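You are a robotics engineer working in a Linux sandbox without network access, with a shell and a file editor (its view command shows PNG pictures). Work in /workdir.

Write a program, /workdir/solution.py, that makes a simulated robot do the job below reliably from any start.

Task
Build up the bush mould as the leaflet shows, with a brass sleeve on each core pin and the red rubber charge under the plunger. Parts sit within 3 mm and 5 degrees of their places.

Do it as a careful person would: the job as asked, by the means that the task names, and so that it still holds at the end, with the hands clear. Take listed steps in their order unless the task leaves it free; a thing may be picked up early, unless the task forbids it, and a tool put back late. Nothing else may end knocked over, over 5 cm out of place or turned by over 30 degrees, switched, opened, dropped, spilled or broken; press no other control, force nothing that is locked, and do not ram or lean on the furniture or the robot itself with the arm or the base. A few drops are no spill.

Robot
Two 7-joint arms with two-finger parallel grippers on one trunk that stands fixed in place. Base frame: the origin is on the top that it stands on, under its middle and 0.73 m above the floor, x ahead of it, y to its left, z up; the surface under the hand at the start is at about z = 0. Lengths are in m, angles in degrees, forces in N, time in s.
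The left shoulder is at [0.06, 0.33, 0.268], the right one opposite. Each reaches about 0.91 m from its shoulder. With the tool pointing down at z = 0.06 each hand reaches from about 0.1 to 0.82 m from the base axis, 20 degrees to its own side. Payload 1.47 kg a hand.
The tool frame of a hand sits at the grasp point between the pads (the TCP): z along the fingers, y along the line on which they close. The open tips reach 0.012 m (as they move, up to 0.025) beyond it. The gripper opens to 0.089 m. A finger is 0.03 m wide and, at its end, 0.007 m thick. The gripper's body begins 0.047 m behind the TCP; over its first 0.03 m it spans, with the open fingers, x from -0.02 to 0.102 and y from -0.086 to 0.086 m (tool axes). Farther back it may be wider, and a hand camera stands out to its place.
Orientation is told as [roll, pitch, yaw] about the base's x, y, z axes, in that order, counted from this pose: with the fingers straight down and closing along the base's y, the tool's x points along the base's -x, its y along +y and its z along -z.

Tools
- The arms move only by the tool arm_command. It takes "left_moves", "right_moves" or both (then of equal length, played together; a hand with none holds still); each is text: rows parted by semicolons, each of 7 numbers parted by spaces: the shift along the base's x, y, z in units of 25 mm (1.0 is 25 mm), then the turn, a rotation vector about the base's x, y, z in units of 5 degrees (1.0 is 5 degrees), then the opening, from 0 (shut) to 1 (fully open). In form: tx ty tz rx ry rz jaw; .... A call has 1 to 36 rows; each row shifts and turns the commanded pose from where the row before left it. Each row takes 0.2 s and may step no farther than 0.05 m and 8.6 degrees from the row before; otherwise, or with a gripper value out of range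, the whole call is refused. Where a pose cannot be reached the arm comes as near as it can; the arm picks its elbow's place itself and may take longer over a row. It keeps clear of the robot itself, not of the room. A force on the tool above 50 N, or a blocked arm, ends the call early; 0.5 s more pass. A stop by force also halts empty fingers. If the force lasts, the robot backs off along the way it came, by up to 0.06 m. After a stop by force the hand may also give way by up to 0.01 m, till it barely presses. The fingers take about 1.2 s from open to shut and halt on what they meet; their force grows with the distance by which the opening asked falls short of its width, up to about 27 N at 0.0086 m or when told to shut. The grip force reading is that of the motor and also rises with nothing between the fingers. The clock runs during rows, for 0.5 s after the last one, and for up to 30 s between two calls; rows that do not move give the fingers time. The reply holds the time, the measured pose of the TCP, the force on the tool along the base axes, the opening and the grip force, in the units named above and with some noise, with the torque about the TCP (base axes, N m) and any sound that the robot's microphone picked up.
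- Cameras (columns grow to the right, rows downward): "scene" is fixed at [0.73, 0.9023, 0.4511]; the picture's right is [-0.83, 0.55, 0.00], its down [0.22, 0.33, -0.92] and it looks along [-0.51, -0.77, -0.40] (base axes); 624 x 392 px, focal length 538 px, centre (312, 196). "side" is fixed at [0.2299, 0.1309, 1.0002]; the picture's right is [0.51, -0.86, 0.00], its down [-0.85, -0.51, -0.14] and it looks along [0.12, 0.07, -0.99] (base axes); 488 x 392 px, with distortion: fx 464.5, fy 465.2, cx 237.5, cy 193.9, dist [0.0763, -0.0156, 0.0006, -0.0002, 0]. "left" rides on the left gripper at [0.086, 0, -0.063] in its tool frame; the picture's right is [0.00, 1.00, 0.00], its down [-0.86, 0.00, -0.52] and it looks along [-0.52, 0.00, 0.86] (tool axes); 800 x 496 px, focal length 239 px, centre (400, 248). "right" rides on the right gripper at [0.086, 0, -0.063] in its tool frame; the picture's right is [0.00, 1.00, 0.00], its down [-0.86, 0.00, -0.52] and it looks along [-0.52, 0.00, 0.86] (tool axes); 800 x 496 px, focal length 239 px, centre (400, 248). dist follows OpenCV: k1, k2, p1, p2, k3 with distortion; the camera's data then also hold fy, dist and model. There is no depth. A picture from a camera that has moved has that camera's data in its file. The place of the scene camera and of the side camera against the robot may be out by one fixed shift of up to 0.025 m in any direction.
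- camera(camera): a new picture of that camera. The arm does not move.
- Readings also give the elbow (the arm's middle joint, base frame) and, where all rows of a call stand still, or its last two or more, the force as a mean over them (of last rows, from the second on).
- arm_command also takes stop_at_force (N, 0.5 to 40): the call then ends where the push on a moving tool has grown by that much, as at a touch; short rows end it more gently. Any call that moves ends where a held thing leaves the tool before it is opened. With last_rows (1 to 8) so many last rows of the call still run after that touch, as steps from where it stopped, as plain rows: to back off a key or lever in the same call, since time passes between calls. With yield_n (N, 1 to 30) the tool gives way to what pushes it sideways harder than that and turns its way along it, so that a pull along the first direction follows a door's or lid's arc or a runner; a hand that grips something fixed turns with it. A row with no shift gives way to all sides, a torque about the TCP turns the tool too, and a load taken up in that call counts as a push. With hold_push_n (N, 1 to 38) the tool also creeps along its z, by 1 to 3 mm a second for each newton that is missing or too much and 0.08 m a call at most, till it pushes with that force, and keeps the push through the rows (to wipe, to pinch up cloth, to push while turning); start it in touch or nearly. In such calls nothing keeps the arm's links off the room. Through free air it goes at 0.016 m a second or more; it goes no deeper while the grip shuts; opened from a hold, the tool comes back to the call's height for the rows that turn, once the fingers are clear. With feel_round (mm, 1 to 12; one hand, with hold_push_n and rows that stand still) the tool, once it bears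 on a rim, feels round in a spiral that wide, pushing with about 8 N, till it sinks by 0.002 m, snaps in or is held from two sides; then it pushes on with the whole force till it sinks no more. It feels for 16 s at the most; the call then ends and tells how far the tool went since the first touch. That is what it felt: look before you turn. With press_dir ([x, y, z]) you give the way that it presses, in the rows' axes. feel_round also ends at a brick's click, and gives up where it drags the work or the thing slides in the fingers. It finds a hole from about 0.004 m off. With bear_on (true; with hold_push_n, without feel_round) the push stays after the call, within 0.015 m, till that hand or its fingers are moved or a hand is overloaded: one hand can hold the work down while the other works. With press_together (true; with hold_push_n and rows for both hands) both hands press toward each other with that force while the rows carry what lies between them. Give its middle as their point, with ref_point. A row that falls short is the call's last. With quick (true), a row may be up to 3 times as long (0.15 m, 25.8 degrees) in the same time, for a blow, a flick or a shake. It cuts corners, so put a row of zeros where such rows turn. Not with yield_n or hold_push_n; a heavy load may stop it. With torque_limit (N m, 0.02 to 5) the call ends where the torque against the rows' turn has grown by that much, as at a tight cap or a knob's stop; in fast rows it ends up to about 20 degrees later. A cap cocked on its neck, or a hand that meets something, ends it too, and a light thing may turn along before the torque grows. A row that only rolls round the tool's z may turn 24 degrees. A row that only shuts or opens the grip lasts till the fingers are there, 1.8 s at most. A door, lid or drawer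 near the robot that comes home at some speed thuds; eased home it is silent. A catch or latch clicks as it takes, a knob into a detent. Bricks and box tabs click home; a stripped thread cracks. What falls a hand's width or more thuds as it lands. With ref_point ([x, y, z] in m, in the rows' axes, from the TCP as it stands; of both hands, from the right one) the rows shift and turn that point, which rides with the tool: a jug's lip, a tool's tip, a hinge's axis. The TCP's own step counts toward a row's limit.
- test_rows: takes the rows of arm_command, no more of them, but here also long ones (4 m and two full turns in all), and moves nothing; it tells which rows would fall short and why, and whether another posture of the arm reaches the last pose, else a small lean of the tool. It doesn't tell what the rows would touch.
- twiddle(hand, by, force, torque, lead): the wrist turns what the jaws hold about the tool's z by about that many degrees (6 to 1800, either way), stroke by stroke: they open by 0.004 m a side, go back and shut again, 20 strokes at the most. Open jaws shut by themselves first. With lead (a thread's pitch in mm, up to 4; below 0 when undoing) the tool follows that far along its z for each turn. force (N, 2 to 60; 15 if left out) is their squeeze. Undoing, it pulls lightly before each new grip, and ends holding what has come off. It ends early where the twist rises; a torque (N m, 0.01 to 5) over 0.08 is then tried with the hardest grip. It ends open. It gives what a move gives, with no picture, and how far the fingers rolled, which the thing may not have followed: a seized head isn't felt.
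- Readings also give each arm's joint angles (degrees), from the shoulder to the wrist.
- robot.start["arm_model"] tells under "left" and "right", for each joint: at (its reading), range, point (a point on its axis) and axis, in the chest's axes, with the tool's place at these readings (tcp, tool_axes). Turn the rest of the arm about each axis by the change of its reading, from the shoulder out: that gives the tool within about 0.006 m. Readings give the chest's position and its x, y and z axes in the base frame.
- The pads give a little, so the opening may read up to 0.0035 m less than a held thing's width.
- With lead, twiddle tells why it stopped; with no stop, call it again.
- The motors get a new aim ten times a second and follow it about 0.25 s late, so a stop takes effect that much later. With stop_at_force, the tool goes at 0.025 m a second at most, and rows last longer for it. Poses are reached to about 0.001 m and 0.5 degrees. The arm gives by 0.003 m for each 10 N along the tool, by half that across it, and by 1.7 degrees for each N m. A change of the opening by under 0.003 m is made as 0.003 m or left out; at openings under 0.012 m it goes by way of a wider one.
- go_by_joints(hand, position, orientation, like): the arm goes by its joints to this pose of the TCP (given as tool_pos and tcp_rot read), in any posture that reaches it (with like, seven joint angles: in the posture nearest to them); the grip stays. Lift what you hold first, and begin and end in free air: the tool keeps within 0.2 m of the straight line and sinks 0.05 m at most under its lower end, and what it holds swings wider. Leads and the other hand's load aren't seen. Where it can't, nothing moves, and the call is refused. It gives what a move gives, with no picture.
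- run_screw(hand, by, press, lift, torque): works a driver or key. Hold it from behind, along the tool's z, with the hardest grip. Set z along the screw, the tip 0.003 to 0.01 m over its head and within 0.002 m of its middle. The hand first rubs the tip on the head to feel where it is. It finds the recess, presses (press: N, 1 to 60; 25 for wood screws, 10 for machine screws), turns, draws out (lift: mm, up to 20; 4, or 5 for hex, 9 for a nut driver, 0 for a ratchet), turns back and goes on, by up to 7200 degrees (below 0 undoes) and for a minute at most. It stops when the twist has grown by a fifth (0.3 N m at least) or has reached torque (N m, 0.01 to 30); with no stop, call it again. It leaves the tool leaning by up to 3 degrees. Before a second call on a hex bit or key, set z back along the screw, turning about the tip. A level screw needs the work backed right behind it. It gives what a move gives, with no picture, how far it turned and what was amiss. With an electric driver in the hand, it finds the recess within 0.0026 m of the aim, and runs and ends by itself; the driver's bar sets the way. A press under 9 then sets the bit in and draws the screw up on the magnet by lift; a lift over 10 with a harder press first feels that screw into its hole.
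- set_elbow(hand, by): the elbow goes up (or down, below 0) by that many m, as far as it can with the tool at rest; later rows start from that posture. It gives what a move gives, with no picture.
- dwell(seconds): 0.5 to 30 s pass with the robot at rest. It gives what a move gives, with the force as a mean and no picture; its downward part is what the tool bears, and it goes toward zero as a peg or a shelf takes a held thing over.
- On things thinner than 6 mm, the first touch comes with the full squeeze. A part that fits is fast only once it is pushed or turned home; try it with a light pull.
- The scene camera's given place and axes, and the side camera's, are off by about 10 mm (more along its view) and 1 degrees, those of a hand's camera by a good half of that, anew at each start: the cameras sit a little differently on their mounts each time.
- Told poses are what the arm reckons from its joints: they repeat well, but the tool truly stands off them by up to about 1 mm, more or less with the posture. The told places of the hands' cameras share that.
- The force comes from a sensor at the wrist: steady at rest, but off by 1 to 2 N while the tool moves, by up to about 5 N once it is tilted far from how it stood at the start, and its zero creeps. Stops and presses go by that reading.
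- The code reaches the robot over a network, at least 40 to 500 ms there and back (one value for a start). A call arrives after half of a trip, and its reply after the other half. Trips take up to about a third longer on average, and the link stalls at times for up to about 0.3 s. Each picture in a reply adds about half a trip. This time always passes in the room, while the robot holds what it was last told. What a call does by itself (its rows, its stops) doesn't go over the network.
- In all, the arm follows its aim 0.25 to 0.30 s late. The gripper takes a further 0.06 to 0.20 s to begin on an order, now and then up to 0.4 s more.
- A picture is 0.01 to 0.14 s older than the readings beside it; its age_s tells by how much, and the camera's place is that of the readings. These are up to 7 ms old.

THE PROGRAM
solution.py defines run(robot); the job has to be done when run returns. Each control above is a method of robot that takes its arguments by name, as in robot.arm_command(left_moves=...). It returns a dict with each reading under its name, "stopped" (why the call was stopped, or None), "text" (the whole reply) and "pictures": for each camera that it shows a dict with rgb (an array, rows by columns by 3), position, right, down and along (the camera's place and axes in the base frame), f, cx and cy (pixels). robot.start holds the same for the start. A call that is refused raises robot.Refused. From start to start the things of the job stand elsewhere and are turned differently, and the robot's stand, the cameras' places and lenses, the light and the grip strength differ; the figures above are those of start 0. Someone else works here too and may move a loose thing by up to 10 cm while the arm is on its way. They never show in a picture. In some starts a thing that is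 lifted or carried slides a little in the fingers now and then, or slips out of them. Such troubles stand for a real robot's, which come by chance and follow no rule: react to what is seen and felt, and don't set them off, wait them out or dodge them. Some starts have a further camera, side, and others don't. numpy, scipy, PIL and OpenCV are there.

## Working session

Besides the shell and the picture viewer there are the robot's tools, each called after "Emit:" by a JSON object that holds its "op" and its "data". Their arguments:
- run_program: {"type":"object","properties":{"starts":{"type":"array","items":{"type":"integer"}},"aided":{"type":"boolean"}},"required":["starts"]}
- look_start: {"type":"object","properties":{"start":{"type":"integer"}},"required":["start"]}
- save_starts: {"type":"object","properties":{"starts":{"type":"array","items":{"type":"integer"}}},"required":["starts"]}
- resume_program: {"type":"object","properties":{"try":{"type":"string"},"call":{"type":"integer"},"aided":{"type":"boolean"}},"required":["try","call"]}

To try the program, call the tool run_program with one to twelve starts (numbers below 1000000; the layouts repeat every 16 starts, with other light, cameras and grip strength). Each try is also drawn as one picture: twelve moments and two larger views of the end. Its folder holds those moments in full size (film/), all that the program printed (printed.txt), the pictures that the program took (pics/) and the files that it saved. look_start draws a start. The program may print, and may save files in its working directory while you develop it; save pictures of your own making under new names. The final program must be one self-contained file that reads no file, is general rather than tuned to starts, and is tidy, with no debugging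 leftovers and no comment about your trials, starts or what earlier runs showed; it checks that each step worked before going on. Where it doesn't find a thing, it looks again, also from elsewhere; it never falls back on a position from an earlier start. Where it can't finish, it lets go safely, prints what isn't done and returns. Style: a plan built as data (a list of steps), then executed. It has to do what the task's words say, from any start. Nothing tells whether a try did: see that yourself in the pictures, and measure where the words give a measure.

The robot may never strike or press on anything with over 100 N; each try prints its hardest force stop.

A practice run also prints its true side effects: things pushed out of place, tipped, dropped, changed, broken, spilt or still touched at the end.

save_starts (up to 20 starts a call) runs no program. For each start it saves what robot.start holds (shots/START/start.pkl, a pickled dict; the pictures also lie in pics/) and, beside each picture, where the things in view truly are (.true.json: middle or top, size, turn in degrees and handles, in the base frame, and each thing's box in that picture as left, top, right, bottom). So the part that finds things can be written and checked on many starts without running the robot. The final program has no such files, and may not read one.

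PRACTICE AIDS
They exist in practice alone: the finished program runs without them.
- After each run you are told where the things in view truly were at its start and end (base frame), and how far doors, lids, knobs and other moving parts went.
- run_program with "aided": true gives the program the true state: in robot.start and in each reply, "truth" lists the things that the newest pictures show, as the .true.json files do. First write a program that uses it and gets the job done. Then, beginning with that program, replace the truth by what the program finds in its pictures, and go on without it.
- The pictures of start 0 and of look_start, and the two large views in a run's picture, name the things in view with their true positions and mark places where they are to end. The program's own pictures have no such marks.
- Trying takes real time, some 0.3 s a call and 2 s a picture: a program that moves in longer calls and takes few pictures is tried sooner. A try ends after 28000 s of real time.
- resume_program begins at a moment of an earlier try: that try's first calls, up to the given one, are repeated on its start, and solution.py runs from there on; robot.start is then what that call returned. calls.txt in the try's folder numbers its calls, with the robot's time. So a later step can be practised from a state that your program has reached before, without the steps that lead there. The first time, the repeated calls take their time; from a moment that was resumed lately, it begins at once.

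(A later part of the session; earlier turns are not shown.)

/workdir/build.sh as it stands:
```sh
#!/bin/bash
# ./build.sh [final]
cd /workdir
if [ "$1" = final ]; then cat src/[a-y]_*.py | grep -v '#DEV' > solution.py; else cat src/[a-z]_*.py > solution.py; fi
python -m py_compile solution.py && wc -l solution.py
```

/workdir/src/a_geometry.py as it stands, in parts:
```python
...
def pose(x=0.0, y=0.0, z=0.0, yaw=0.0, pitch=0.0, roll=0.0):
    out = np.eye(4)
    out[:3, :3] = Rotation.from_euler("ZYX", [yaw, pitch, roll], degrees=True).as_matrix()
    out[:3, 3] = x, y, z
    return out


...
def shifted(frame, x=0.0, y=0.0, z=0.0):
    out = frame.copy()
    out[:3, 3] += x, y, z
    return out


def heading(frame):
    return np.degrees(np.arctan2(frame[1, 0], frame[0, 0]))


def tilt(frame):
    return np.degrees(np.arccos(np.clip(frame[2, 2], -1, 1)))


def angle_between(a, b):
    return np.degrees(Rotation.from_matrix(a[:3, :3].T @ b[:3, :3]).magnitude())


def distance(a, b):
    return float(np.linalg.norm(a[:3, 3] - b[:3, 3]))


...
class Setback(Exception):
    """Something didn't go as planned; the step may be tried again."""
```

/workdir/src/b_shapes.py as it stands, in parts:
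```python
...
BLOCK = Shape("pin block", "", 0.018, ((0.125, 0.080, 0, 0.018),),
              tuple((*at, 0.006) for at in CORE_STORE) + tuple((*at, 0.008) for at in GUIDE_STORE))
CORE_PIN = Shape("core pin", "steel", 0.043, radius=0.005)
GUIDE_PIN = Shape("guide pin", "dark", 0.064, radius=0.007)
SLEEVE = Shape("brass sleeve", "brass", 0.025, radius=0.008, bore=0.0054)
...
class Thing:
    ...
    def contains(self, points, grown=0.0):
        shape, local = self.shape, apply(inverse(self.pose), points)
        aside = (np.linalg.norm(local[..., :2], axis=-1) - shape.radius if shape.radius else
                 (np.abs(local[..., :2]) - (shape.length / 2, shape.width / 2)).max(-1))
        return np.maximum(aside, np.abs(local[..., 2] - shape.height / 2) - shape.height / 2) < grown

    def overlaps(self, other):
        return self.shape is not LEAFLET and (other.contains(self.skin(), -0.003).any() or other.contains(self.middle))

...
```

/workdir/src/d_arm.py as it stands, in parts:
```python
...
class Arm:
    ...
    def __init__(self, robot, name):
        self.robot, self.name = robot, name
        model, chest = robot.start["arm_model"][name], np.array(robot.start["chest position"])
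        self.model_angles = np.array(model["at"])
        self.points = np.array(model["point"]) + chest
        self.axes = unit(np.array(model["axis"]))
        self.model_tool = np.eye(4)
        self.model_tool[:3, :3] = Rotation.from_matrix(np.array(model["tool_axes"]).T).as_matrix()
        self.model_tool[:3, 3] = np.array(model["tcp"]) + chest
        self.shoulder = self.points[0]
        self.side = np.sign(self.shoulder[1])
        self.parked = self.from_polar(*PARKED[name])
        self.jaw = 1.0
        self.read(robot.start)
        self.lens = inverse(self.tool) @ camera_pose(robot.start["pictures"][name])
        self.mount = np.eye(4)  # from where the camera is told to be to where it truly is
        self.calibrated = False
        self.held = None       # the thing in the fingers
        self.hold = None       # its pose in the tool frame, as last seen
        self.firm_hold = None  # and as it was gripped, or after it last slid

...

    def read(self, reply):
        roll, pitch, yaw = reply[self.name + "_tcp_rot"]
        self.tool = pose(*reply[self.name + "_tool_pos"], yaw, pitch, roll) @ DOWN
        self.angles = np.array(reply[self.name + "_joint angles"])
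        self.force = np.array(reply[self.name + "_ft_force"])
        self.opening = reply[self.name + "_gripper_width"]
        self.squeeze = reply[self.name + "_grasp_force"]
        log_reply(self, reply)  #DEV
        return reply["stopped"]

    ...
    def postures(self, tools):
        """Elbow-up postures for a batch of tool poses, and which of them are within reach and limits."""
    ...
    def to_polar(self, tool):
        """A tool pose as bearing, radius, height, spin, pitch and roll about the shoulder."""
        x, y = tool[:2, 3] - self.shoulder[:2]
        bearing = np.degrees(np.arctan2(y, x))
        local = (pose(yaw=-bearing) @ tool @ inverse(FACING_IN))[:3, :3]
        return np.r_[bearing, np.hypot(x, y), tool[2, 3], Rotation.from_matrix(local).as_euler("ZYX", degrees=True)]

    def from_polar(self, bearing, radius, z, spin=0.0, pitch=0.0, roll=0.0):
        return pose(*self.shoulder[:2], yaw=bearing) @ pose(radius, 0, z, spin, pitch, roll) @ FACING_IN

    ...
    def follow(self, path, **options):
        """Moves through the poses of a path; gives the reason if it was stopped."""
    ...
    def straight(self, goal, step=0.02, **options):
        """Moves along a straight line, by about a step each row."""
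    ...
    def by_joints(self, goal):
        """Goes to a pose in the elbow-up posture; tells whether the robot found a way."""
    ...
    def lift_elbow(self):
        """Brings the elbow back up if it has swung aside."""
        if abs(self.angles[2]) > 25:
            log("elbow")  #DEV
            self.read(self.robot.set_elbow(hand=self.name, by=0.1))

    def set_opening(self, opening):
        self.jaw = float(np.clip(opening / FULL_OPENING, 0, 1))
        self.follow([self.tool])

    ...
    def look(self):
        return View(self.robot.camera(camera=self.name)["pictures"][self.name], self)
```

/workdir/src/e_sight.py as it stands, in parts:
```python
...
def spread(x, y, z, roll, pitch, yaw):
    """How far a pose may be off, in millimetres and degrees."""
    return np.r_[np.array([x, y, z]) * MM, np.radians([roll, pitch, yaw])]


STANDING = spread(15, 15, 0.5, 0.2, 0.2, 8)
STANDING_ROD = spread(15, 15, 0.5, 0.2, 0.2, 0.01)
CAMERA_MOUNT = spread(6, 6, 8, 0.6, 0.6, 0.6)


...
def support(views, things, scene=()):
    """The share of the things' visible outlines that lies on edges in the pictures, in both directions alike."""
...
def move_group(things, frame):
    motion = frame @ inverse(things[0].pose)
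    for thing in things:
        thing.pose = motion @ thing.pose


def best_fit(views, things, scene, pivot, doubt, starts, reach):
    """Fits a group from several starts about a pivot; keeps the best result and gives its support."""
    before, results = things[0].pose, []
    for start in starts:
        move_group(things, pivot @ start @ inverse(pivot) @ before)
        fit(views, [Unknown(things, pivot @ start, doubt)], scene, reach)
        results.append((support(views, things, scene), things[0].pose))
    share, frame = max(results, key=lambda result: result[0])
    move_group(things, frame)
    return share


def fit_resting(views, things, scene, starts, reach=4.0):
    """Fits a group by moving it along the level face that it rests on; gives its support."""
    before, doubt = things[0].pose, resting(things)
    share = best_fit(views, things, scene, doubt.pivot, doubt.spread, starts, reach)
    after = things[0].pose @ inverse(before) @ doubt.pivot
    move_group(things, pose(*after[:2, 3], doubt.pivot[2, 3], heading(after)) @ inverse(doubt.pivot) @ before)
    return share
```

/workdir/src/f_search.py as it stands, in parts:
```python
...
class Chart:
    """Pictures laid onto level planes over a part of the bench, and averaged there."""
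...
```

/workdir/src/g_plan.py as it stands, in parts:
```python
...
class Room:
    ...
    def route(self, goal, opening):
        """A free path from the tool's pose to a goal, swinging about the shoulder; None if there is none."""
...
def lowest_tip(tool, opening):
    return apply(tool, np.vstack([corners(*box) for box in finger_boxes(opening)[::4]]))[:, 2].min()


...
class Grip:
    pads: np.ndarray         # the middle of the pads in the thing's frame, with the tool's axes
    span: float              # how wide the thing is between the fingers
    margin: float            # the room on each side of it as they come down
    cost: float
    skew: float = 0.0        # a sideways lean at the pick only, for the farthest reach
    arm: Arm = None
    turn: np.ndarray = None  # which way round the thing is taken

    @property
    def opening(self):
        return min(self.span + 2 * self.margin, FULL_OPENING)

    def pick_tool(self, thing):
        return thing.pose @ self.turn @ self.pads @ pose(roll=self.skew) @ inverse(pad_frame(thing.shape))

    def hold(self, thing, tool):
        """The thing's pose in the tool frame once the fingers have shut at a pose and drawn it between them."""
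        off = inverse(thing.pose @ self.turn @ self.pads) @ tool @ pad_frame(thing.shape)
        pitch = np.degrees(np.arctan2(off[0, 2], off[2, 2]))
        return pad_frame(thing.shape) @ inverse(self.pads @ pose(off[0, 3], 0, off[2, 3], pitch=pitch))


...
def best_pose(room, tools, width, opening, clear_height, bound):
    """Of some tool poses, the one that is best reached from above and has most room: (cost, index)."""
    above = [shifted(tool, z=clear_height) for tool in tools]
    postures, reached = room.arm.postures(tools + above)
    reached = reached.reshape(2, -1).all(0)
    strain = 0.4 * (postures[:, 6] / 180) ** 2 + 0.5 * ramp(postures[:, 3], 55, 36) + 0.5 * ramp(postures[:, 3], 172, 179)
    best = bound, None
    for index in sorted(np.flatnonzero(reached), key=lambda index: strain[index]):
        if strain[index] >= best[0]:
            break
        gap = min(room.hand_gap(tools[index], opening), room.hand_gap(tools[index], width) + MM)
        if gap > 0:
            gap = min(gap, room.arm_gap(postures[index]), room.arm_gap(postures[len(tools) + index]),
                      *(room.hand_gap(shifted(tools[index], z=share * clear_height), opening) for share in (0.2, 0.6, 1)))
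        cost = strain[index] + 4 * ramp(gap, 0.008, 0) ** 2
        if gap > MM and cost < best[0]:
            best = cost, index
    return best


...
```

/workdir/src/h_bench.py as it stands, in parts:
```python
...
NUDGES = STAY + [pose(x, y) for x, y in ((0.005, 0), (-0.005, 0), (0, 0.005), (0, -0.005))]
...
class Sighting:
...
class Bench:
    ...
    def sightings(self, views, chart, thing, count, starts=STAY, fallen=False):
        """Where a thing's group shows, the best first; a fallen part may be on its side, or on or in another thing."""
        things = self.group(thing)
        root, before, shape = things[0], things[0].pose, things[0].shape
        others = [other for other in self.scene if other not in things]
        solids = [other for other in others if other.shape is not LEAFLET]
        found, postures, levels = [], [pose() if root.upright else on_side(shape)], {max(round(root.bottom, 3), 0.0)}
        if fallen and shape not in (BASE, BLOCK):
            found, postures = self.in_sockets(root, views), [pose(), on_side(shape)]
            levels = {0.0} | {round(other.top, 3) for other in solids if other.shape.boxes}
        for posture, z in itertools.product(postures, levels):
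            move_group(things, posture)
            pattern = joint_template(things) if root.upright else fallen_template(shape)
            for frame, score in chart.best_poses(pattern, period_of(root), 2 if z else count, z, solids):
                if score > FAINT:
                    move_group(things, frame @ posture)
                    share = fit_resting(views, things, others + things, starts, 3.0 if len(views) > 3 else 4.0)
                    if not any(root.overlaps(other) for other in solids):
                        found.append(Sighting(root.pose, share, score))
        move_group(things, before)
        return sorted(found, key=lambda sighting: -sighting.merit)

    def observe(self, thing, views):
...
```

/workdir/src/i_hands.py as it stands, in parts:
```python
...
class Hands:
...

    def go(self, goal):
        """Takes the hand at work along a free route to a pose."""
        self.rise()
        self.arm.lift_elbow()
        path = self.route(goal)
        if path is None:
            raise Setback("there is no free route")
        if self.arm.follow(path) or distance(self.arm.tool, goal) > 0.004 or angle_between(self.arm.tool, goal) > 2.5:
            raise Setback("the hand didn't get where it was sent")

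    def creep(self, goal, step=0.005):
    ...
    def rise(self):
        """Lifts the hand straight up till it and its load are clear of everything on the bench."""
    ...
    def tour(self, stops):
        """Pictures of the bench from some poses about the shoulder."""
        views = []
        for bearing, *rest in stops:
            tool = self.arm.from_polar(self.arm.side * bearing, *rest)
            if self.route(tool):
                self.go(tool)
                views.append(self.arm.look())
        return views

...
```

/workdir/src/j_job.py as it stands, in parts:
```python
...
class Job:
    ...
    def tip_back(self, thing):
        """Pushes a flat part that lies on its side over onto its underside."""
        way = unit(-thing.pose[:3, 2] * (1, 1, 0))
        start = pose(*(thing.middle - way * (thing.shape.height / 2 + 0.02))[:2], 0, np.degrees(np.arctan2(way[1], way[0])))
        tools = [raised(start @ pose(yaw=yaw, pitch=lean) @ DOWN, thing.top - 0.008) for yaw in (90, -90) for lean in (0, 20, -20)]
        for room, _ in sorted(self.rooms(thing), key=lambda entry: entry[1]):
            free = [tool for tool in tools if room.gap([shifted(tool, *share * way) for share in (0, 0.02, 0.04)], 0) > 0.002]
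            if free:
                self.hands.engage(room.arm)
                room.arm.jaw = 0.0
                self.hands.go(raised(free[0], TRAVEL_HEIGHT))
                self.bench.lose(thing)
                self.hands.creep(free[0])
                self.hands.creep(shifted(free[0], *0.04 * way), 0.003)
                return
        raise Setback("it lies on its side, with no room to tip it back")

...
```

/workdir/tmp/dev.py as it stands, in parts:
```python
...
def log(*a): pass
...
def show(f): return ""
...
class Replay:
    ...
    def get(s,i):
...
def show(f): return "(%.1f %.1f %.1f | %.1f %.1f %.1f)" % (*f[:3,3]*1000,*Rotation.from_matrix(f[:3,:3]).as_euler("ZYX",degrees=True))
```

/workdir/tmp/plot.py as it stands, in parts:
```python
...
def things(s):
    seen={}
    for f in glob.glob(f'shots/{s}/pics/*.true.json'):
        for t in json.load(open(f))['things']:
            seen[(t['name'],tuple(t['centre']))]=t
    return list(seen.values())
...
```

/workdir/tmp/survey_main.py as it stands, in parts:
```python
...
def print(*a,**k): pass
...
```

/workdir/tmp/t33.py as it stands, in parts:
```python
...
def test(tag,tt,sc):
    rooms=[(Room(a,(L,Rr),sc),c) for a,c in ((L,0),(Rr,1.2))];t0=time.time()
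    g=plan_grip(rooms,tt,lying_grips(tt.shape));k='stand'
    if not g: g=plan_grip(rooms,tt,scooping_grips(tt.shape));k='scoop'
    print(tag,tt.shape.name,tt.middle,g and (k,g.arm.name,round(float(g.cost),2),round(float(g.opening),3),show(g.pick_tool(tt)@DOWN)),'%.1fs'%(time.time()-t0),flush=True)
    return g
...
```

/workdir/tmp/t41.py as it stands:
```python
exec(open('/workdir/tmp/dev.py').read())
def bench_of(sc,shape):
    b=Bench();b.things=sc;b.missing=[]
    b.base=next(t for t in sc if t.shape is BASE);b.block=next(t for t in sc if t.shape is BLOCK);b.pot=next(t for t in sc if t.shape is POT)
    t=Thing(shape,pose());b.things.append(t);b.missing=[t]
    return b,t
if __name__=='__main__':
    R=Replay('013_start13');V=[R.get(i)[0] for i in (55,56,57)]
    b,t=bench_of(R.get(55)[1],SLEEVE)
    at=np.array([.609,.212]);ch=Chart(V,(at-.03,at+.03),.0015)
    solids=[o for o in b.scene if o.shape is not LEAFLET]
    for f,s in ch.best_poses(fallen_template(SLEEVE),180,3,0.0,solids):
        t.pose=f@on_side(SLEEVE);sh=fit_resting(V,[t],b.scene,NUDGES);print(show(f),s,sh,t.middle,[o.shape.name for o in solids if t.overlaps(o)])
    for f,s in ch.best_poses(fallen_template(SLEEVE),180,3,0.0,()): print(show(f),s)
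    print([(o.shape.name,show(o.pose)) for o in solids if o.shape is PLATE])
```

```bash
cd /workdir && rm -rf src_v4 && cp -r src src_v4 && python - <<'E'
import re
def sub(path, old, new, n=1):
    s=open(path).read()
    assert s.count(old)==n, (path, old, s.count(old))
    open(path,'w').write(s.replace(old,new))

# ---- arm: twisted postures
sub('src/d_arm.py','''        self.calibrated = False
''','''        self.calibrated = False
        self.fell_short = False
''')
sub('src/d_arm.py','''    def read(self, reply):''','''    @property
    def twisted(self):
        """Whether the arm has wound itself far out of its elbow-up posture."""
        return np.abs(self.angles - self.postures(self.tool)[0][0])[2::2].max() > 75

    def read(self, reply):''')
sub('src/d_arm.py','''    def set_opening(self, opening):''','''    def unwind(self):
        """Takes the hand high and near the shoulder, and from there into the parked posture."""
        log("UNWIND", self.angles.round().tolist())  #DEV
        bearing, radius, _, *turn = self.to_polar(self.tool)
        if not (self.straight(shifted(self.tool, z=0.1))
                or self.straight(self.from_polar(bearing, min(radius, 0.35), 0.42, *turn))):
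            self.by_joints(self.parked)

    def set_opening(self, opening):''')

sub('src/i_hands.py','''    def go(self, goal):
        """Takes the hand at work along a free route to a pose."""
        self.rise()
        self.arm.lift_elbow()
        path = self.route(goal)
        if path is None:
            raise Setback("there is no free route")
        if self.arm.follow(path) or distance(self.arm.tool, goal) > 0.004 or angle_between(self.arm.tool, goal) > 2.5:
            raise Setback("the hand didn't get where it was sent")
''','''    def go(self, goal, roughly=False):
        """Takes the hand at work along a free route to a pose."""
        arm = self.arm
        self.rise()
        arm.lift_elbow()
        if arm.fell_short or arm.twisted:
            arm.unwind()
        path = self.route(goal)
        if path is None:
            raise Setback("there is no free route")
        if arm.follow(path):
            raise Setback("the hand was stopped on its way")
        arm.fell_short = distance(arm.tool, goal) > 0.004 or angle_between(arm.tool, goal) > 2.5
        if arm.fell_short and not roughly:
            raise Setback("the hand didn't get where it was sent")
''')
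sub('src/i_hands.py','''                self.go(tool)
                views.append(self.arm.look())''','''                self.go(tool, roughly=True)
                views.append(self.arm.look())''')
sub('src/i_hands.py','''                    self.go(tool)
                    views.append(arm.look())''','''                    self.go(tool, roughly=True)
                    views.append(arm.look())''')

# ---- fits that must not end inside a solid; leaning rods
sub('src/e_sight.py','''STANDING_ROD = spread(15, 15, 0.5, 0.2, 0.2, 0.01)
''','''STANDING_ROD = spread(15, 15, 0.5, 0.2, 0.2, 0.01)
LEANING_ROD = spread(15, 15, 10, 0.01, 20, 8)
''')
sub('src/e_sight.py','''def best_fit(views, things, scene, pivot, doubt, starts, reach):
    """Fits a group from several starts about a pivot; keeps the best result and gives its support."""''','''def best_fit(views, things, scene, pivot, doubt, starts, reach, solids=()):
    """Fits a group from several starts about a pivot; keeps the best result outside the solids, gives its support."""''')
sub('src/e_sight.py','''        results.append((support(views, things, scene), things[0].pose))
''','''        possible = not any(things[0].overlaps(solid) for solid in solids)
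        results.append((support(views, things, scene) if possible else 0.0, things[0].pose))
''')
sub('src/e_sight.py','''def fit_resting(views, things, scene, starts, reach=4.0):''','''def fit_resting(views, things, scene, starts, reach=4.0, solids=()):''')
sub('src/e_sight.py','''doubt.spread, starts, reach)
''','''doubt.spread, starts, reach, solids)
''')
s=open('src/e_sight.py').read().rstrip('\n')+'''


def fit_leaning(views, rod, scene, solids):
    """Fits a lying rod as one that leans on something, with either end down; gives its support."""
    shape, middle = rod.shape, rod.middle
    starts = [pose(z=shape.radius + shape.height / 2 * abs(np.sin(np.radians(slope))) - middle[2], pitch=slope)
              for slope in (-45, -30, -15, 15, 30, 45)]
    pivot = pose(*middle, bearing_of(rod.pose[:, 2]))
    share = best_fit(views, [rod], scene, pivot, LEANING_ROD, starts, 5.0, solids)
    rod.pose = pose(*rod.middle, bearing_of(rod.pose[:, 2]), tilt(rod.pose)) @ pose(z=-shape.height / 2)
    return share if rod.bottom > -0.003 else 0.0


'''
open('src/e_sight.py','w').write(s)
sub('src/a_geometry.py','''def heading(frame):
    return np.degrees(np.arctan2(frame[1, 0], frame[0, 0]))
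''','''def bearing_of(direction):
    return np.degrees(np.arctan2(direction[1], direction[0]))


def heading(frame):
    return bearing_of(frame[:, 0])
''')
sub('src/h_bench.py','''                    share = fit_resting(views, things, others + things, starts, 3.0 if len(views) > 3 else 4.0)
                    if not any(root.overlaps(other) for other in solids):
                        found.append(Sighting(root.pose, share, score))
        move_group(things, before)
        return sorted(found, key=lambda sighting: -sighting.merit)
''','''                    share = fit_resting(views, things, others + things, starts, 3.0 if len(views) > 3 else 4.0, solids)
                    found.append(Sighting(root.pose, share, score))
                    if (fallen and shape.radius and not root.upright and share < 0.75
                            and any(solid.contains(root.middle, shape.height / 2) for solid in solids)):
                        share = fit_leaning(views, root, others + things, solids)
                        found.append(Sighting(root.pose, share - 0.05, score))
        move_group(things, before)
        return sorted((sighting for sighting in found if sighting.support > 0), key=lambda sighting: -sighting.merit)
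''')
sub('src/g_plan.py','''        if gap > 0:
            gap = min(gap,''','''        if lowest_tip(tools[index], width) < 0:
            continue
        if gap > 0:
            gap = min(gap,''')
sub('src/j_job.py','np.degrees(np.arctan2(way[1], way[0])))','bearing_of(way))')
E
cat > tmp/t42.py <<'E'
__name__='x'
exec(open('/workdir/tmp/t41.py').read())
for run,ids,shape,at in (('013_start13',(55,56,57),SLEEVE,(.609,.212)),('013_start4',(110,111,112),GUIDE_PIN,(.375,.107)),('013_start4',(132,133,134),GUIDE_PIN,(.375,.107)),('013_start4',(123,124,125),GUIDE_PIN,(.375,.107))):
    R=Replay(run);V=[R.get(i)[0] for i in ids]
    b,t=bench_of(R.get(ids[-1])[1],shape)
    at=np.array(at);ch=Chart(V,(at-.03,at+.03),.0015)
    t0=time.time();F=b.sightings(V,ch,t,2,NUDGES,True)
    print(run,ids,'%.1fs'%(time.time()-t0))
    for f in F[:3]: print('  ',Thing(shape,f.pose).middle*1000,show(f.pose),'%.2f %.2f'%(f.support,f.score))
    tr=R.meta[ids[-1]]['truth'];print('   true',[(x['centre'],x['tilt']) for x in tr if x['name']==shape.name])
E
python tmp/t42.py
```

```text
013_start13 (55, 56, 57) 2.4s
   [609.208 211.893   8.   ] (597.8 206.8 8.0 | 24.1 90.0 0.0) 0.72 0.56
   [609.027 211.816   7.589] (597.6 206.8 8.1 | -156.3 87.9 180.0) 0.71 0.56
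   [605.464 207.534  12.5  ] (605.5 207.5 0.0 | -0.0 0.0 -0.0) 0.41 0.68
   true [([0.356, -0.035, 0.013], 0), ([0.609, 0.212, 0.007], 90), ([0.444, 0.169, 0.013], 0)]
013_start4 (110, 111, 112) 3.9s
   [375.876 107.255  20.196] (391.0 84.7 3.3 | 123.9 58.1 0.0) 0.79 0.52
   [375.88  107.249  20.209] (391.0 84.7 3.3 | 123.9 58.1 0.0) 0.79 0.45
   [375.834 106.498  25.   ] (391.6 78.6 25.0 | 119.5 90.0 0.0) 0.60 0.45
   true [([0.407, 0.16, 0.036], 0), ([0.376, 0.107, 0.021], 120)]
013_start4 (132, 133, 134) 3.2s
   [374.588 107.05   20.248] (388.7 83.4 4.0 | 120.9 59.4 -0.0) 0.69 0.36
   [371.992 107.199  20.542] (390.3 84.5 7.4 | 128.9 65.8 0.0) 0.42 0.53
   [374.157 108.514  25.   ] (394.7 84.0 25.0 | 129.9 90.0 0.0) 0.41 0.36
   true [([0.186, 0.267, 0.042], 0), ([0.375, 0.107, 0.021], 120)]
013_start4 (123, 124, 125) 3.7s
   [374.63  107.057  20.307] (388.8 83.5 3.9 | 121.0 59.2 0.0) 0.71 0.39
   [374.315 108.538  25.   ] (395.1 84.2 25.0 | 130.4 90.0 0.0) 0.43 0.39
   [369.682 105.449  32.111] (384.9 90.4 8.3 | 135.2 41.9 0.0) 0.25 0.52
   true [([0.186, 0.267, 0.042], 0), ([0.375, 0.107, 0.021], 120)]<sys>:0: UserWarning: Gimbal lock detected. Setting third angle to zero since it is not possible to uniquely determine all angles.
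```

```bash
cd /workdir && cat tmp/t35.py | head -30; ls shots | head -30 | tr '\n' ' '
```

```text
exec(open("/workdir/tmp/t33.py").read().rsplit("if __name__",1)[0])
R=Replay('012_start4');sc=R.get(len(R.meta)-1)[1]
tt=next(t for t in sc if not t.upright);sc.remove(tt)
test('x',tt,sc)
rng=np.random.default_rng(0);plate=next(t for t in sc if t.shape is PLATE)
for shape in (SLEEVE,CORE_PIN,GUIDE_PIN):
  for a in (0,20,45,70):
    d=shape.height/2*np.sin(np.radians(a))+shape.radius*np.cos(np.radians(a))
    test(a,Thing(shape,plate.pose@pose(0,-.027-d,0,a)@on_side(shape)),sc)
0 1 10 11 12 13 14 15 2 3 4 5 6 7 8 9 
```

```bash
cd /workdir && cat tmp/t33.py | head -30; cat > tmp/t43.py <<'E'
exec(open("/workdir/tmp/t33.py").read().rsplit("if __name__",1)[0])
R=Replay('013_start4');sc=R.get(112)[1]
test('lean',Thing(GUIDE_PIN,pose(.391,.0847,.0033,123.9,58.1)),sc)
block=next(t for t in sc if t.shape is BLOCK)
for shape in (GUIDE_PIN,CORE_PIN):
  for slope in (25,35,50):
    r=shape.radius;s=np.radians(slope);run=(0.018+r*np.cos(s)-r*np.cos(s))/np.tan(s)+r*np.sin(s)
    test(slope,Thing(shape,block.pose@pose(0.0625+run,0,r*np.cos(s),180,90-slope)),sc)
E
python tmp/t43.py
```

```text
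exec(open("/workdir/tmp/t31.py").read().rsplit("if __name__",1)[0])
import warnings;warnings.simplefilter('ignore')
st=pickle.load(open('/workdir/shots/0/start.pkl','rb'));rb=types.SimpleNamespace(start=st)
L,Rr=Arm(rb,'left'),Arm(rb,'right')
def test(tag,tt,sc):
    rooms=[(Room(a,(L,Rr),sc),c) for a,c in ((L,0),(Rr,1.2))];t0=time.time()
    g=plan_grip(rooms,tt,lying_grips(tt.shape));k='stand'
    if not g: g=plan_grip(rooms,tt,scooping_grips(tt.shape));k='scoop'
    print(tag,tt.shape.name,tt.middle,g and (k,g.arm.name,round(float(g.cost),2),round(float(g.opening),3),show(g.pick_tool(tt)@DOWN)),'%.1fs'%(time.time()-t0),flush=True)
    return g
if __name__=='__main__':
  for run,i,n,(x,y),views,sc,old,tt in cases():
    if tt is None or tt.upright or not tt.shape.radius: continue
    test(run[9:]+' '+str(i),tt,sc)
  for run,p in (('012_start2',pose(.369,.42,0,113)),('012_start4',pose(.462,.413,0,77))):
    R=Replay(run);sc=R.get(len(R.meta)-1)[1]
    test(run,Thing(SLEEVE,p@on_side(SLEEVE)),sc)
  # can each standing grip be put down?
  for shape in (SLEEVE,CORE_PIN,GUIDE_PIN):
    print(shape.name,[(int(round(np.degrees(np.arctan2(-g.pads[0,2],-g.pads[2,2])))),int(1000*apply(g.pads@inverse(pad_frame(shape)),HAND_CORNERS)[:,2].min())) for g in lying_grips(shape) if g.margin>.01])
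lean guide pin [0.376 0.107 0.02 ] ('stand', 'left', 1.06, 0.04, '(382.3 97.6 39.7 | -56.1 -13.1 0.0)') 0.2s
25 guide pin [0.31 0.12 0.02] ('stand', 'left', 0.52, 0.04, '(312.0 121.8 45.0 | 34.7 27.0 0.0)') 0.1s
35 guide pin [0.317 0.125 0.024] ('stand', 'left', 0.51, 0.04, '(314.8 123.8 49.8 | -145.3 -10.0 0.0)') 0.1s
50 guide pin [0.32  0.127 0.029] ('stand', 'left', 0.06, 0.04, '(313.4 122.8 52.9 | -145.3 -2.0 0.0)') 0.0s
25 core pin [0.303 0.115 0.014] ('stand', 'left', 0.26, 0.036, '(304.1 116.4 40.4 | 34.7 27.0 0.0)') 0.0s
35 core pin [0.311 0.121 0.016] ('stand', 'left', 0.61, 0.036, '(308.7 119.6 43.2 | 34.7 17.0 0.0)') 0.1s
50 core pin [0.316 0.124 0.02 ] ('stand', 'left', 0.66, 0.036, '(314.2 123.4 54.0 | -145.3 -2.0 0.0)') 0.1s
```

```bash
cd /workdir && ./build.sh && cat tmp/stack.py
```

```text
1909 solution.py
import pickle,sys,glob,numpy as np
for d in sys.argv[1:]:
    M=pickle.load(open(d+'/views.pkl','rb'))
    # truth of the upper parts in the base's frame, after each was placed
    out={}
    for m in M:
        T={}
        for t in m['truth']: T.setdefault(t['name'],t)
        if 'mould base' in T: b=T['mould base']
        placed=[n for n,p,h,hd in m['scene'] if h=='base']
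        a=np.radians(b['yaw']);R=np.array([[np.cos(a),np.sin(a)],[-np.sin(a),np.cos(a)]])
        for n,k in (('cavity plate',)*2,('transfer pot',)*2,('rubber charge',)*2,('plunger','mould plunger')):
            if n in placed and k in T: out[n]=(R@(np.array(T[k]['centre'][:2])-b['centre'][:2])*1000).round(1).tolist()
    print(d[5:],out)
```

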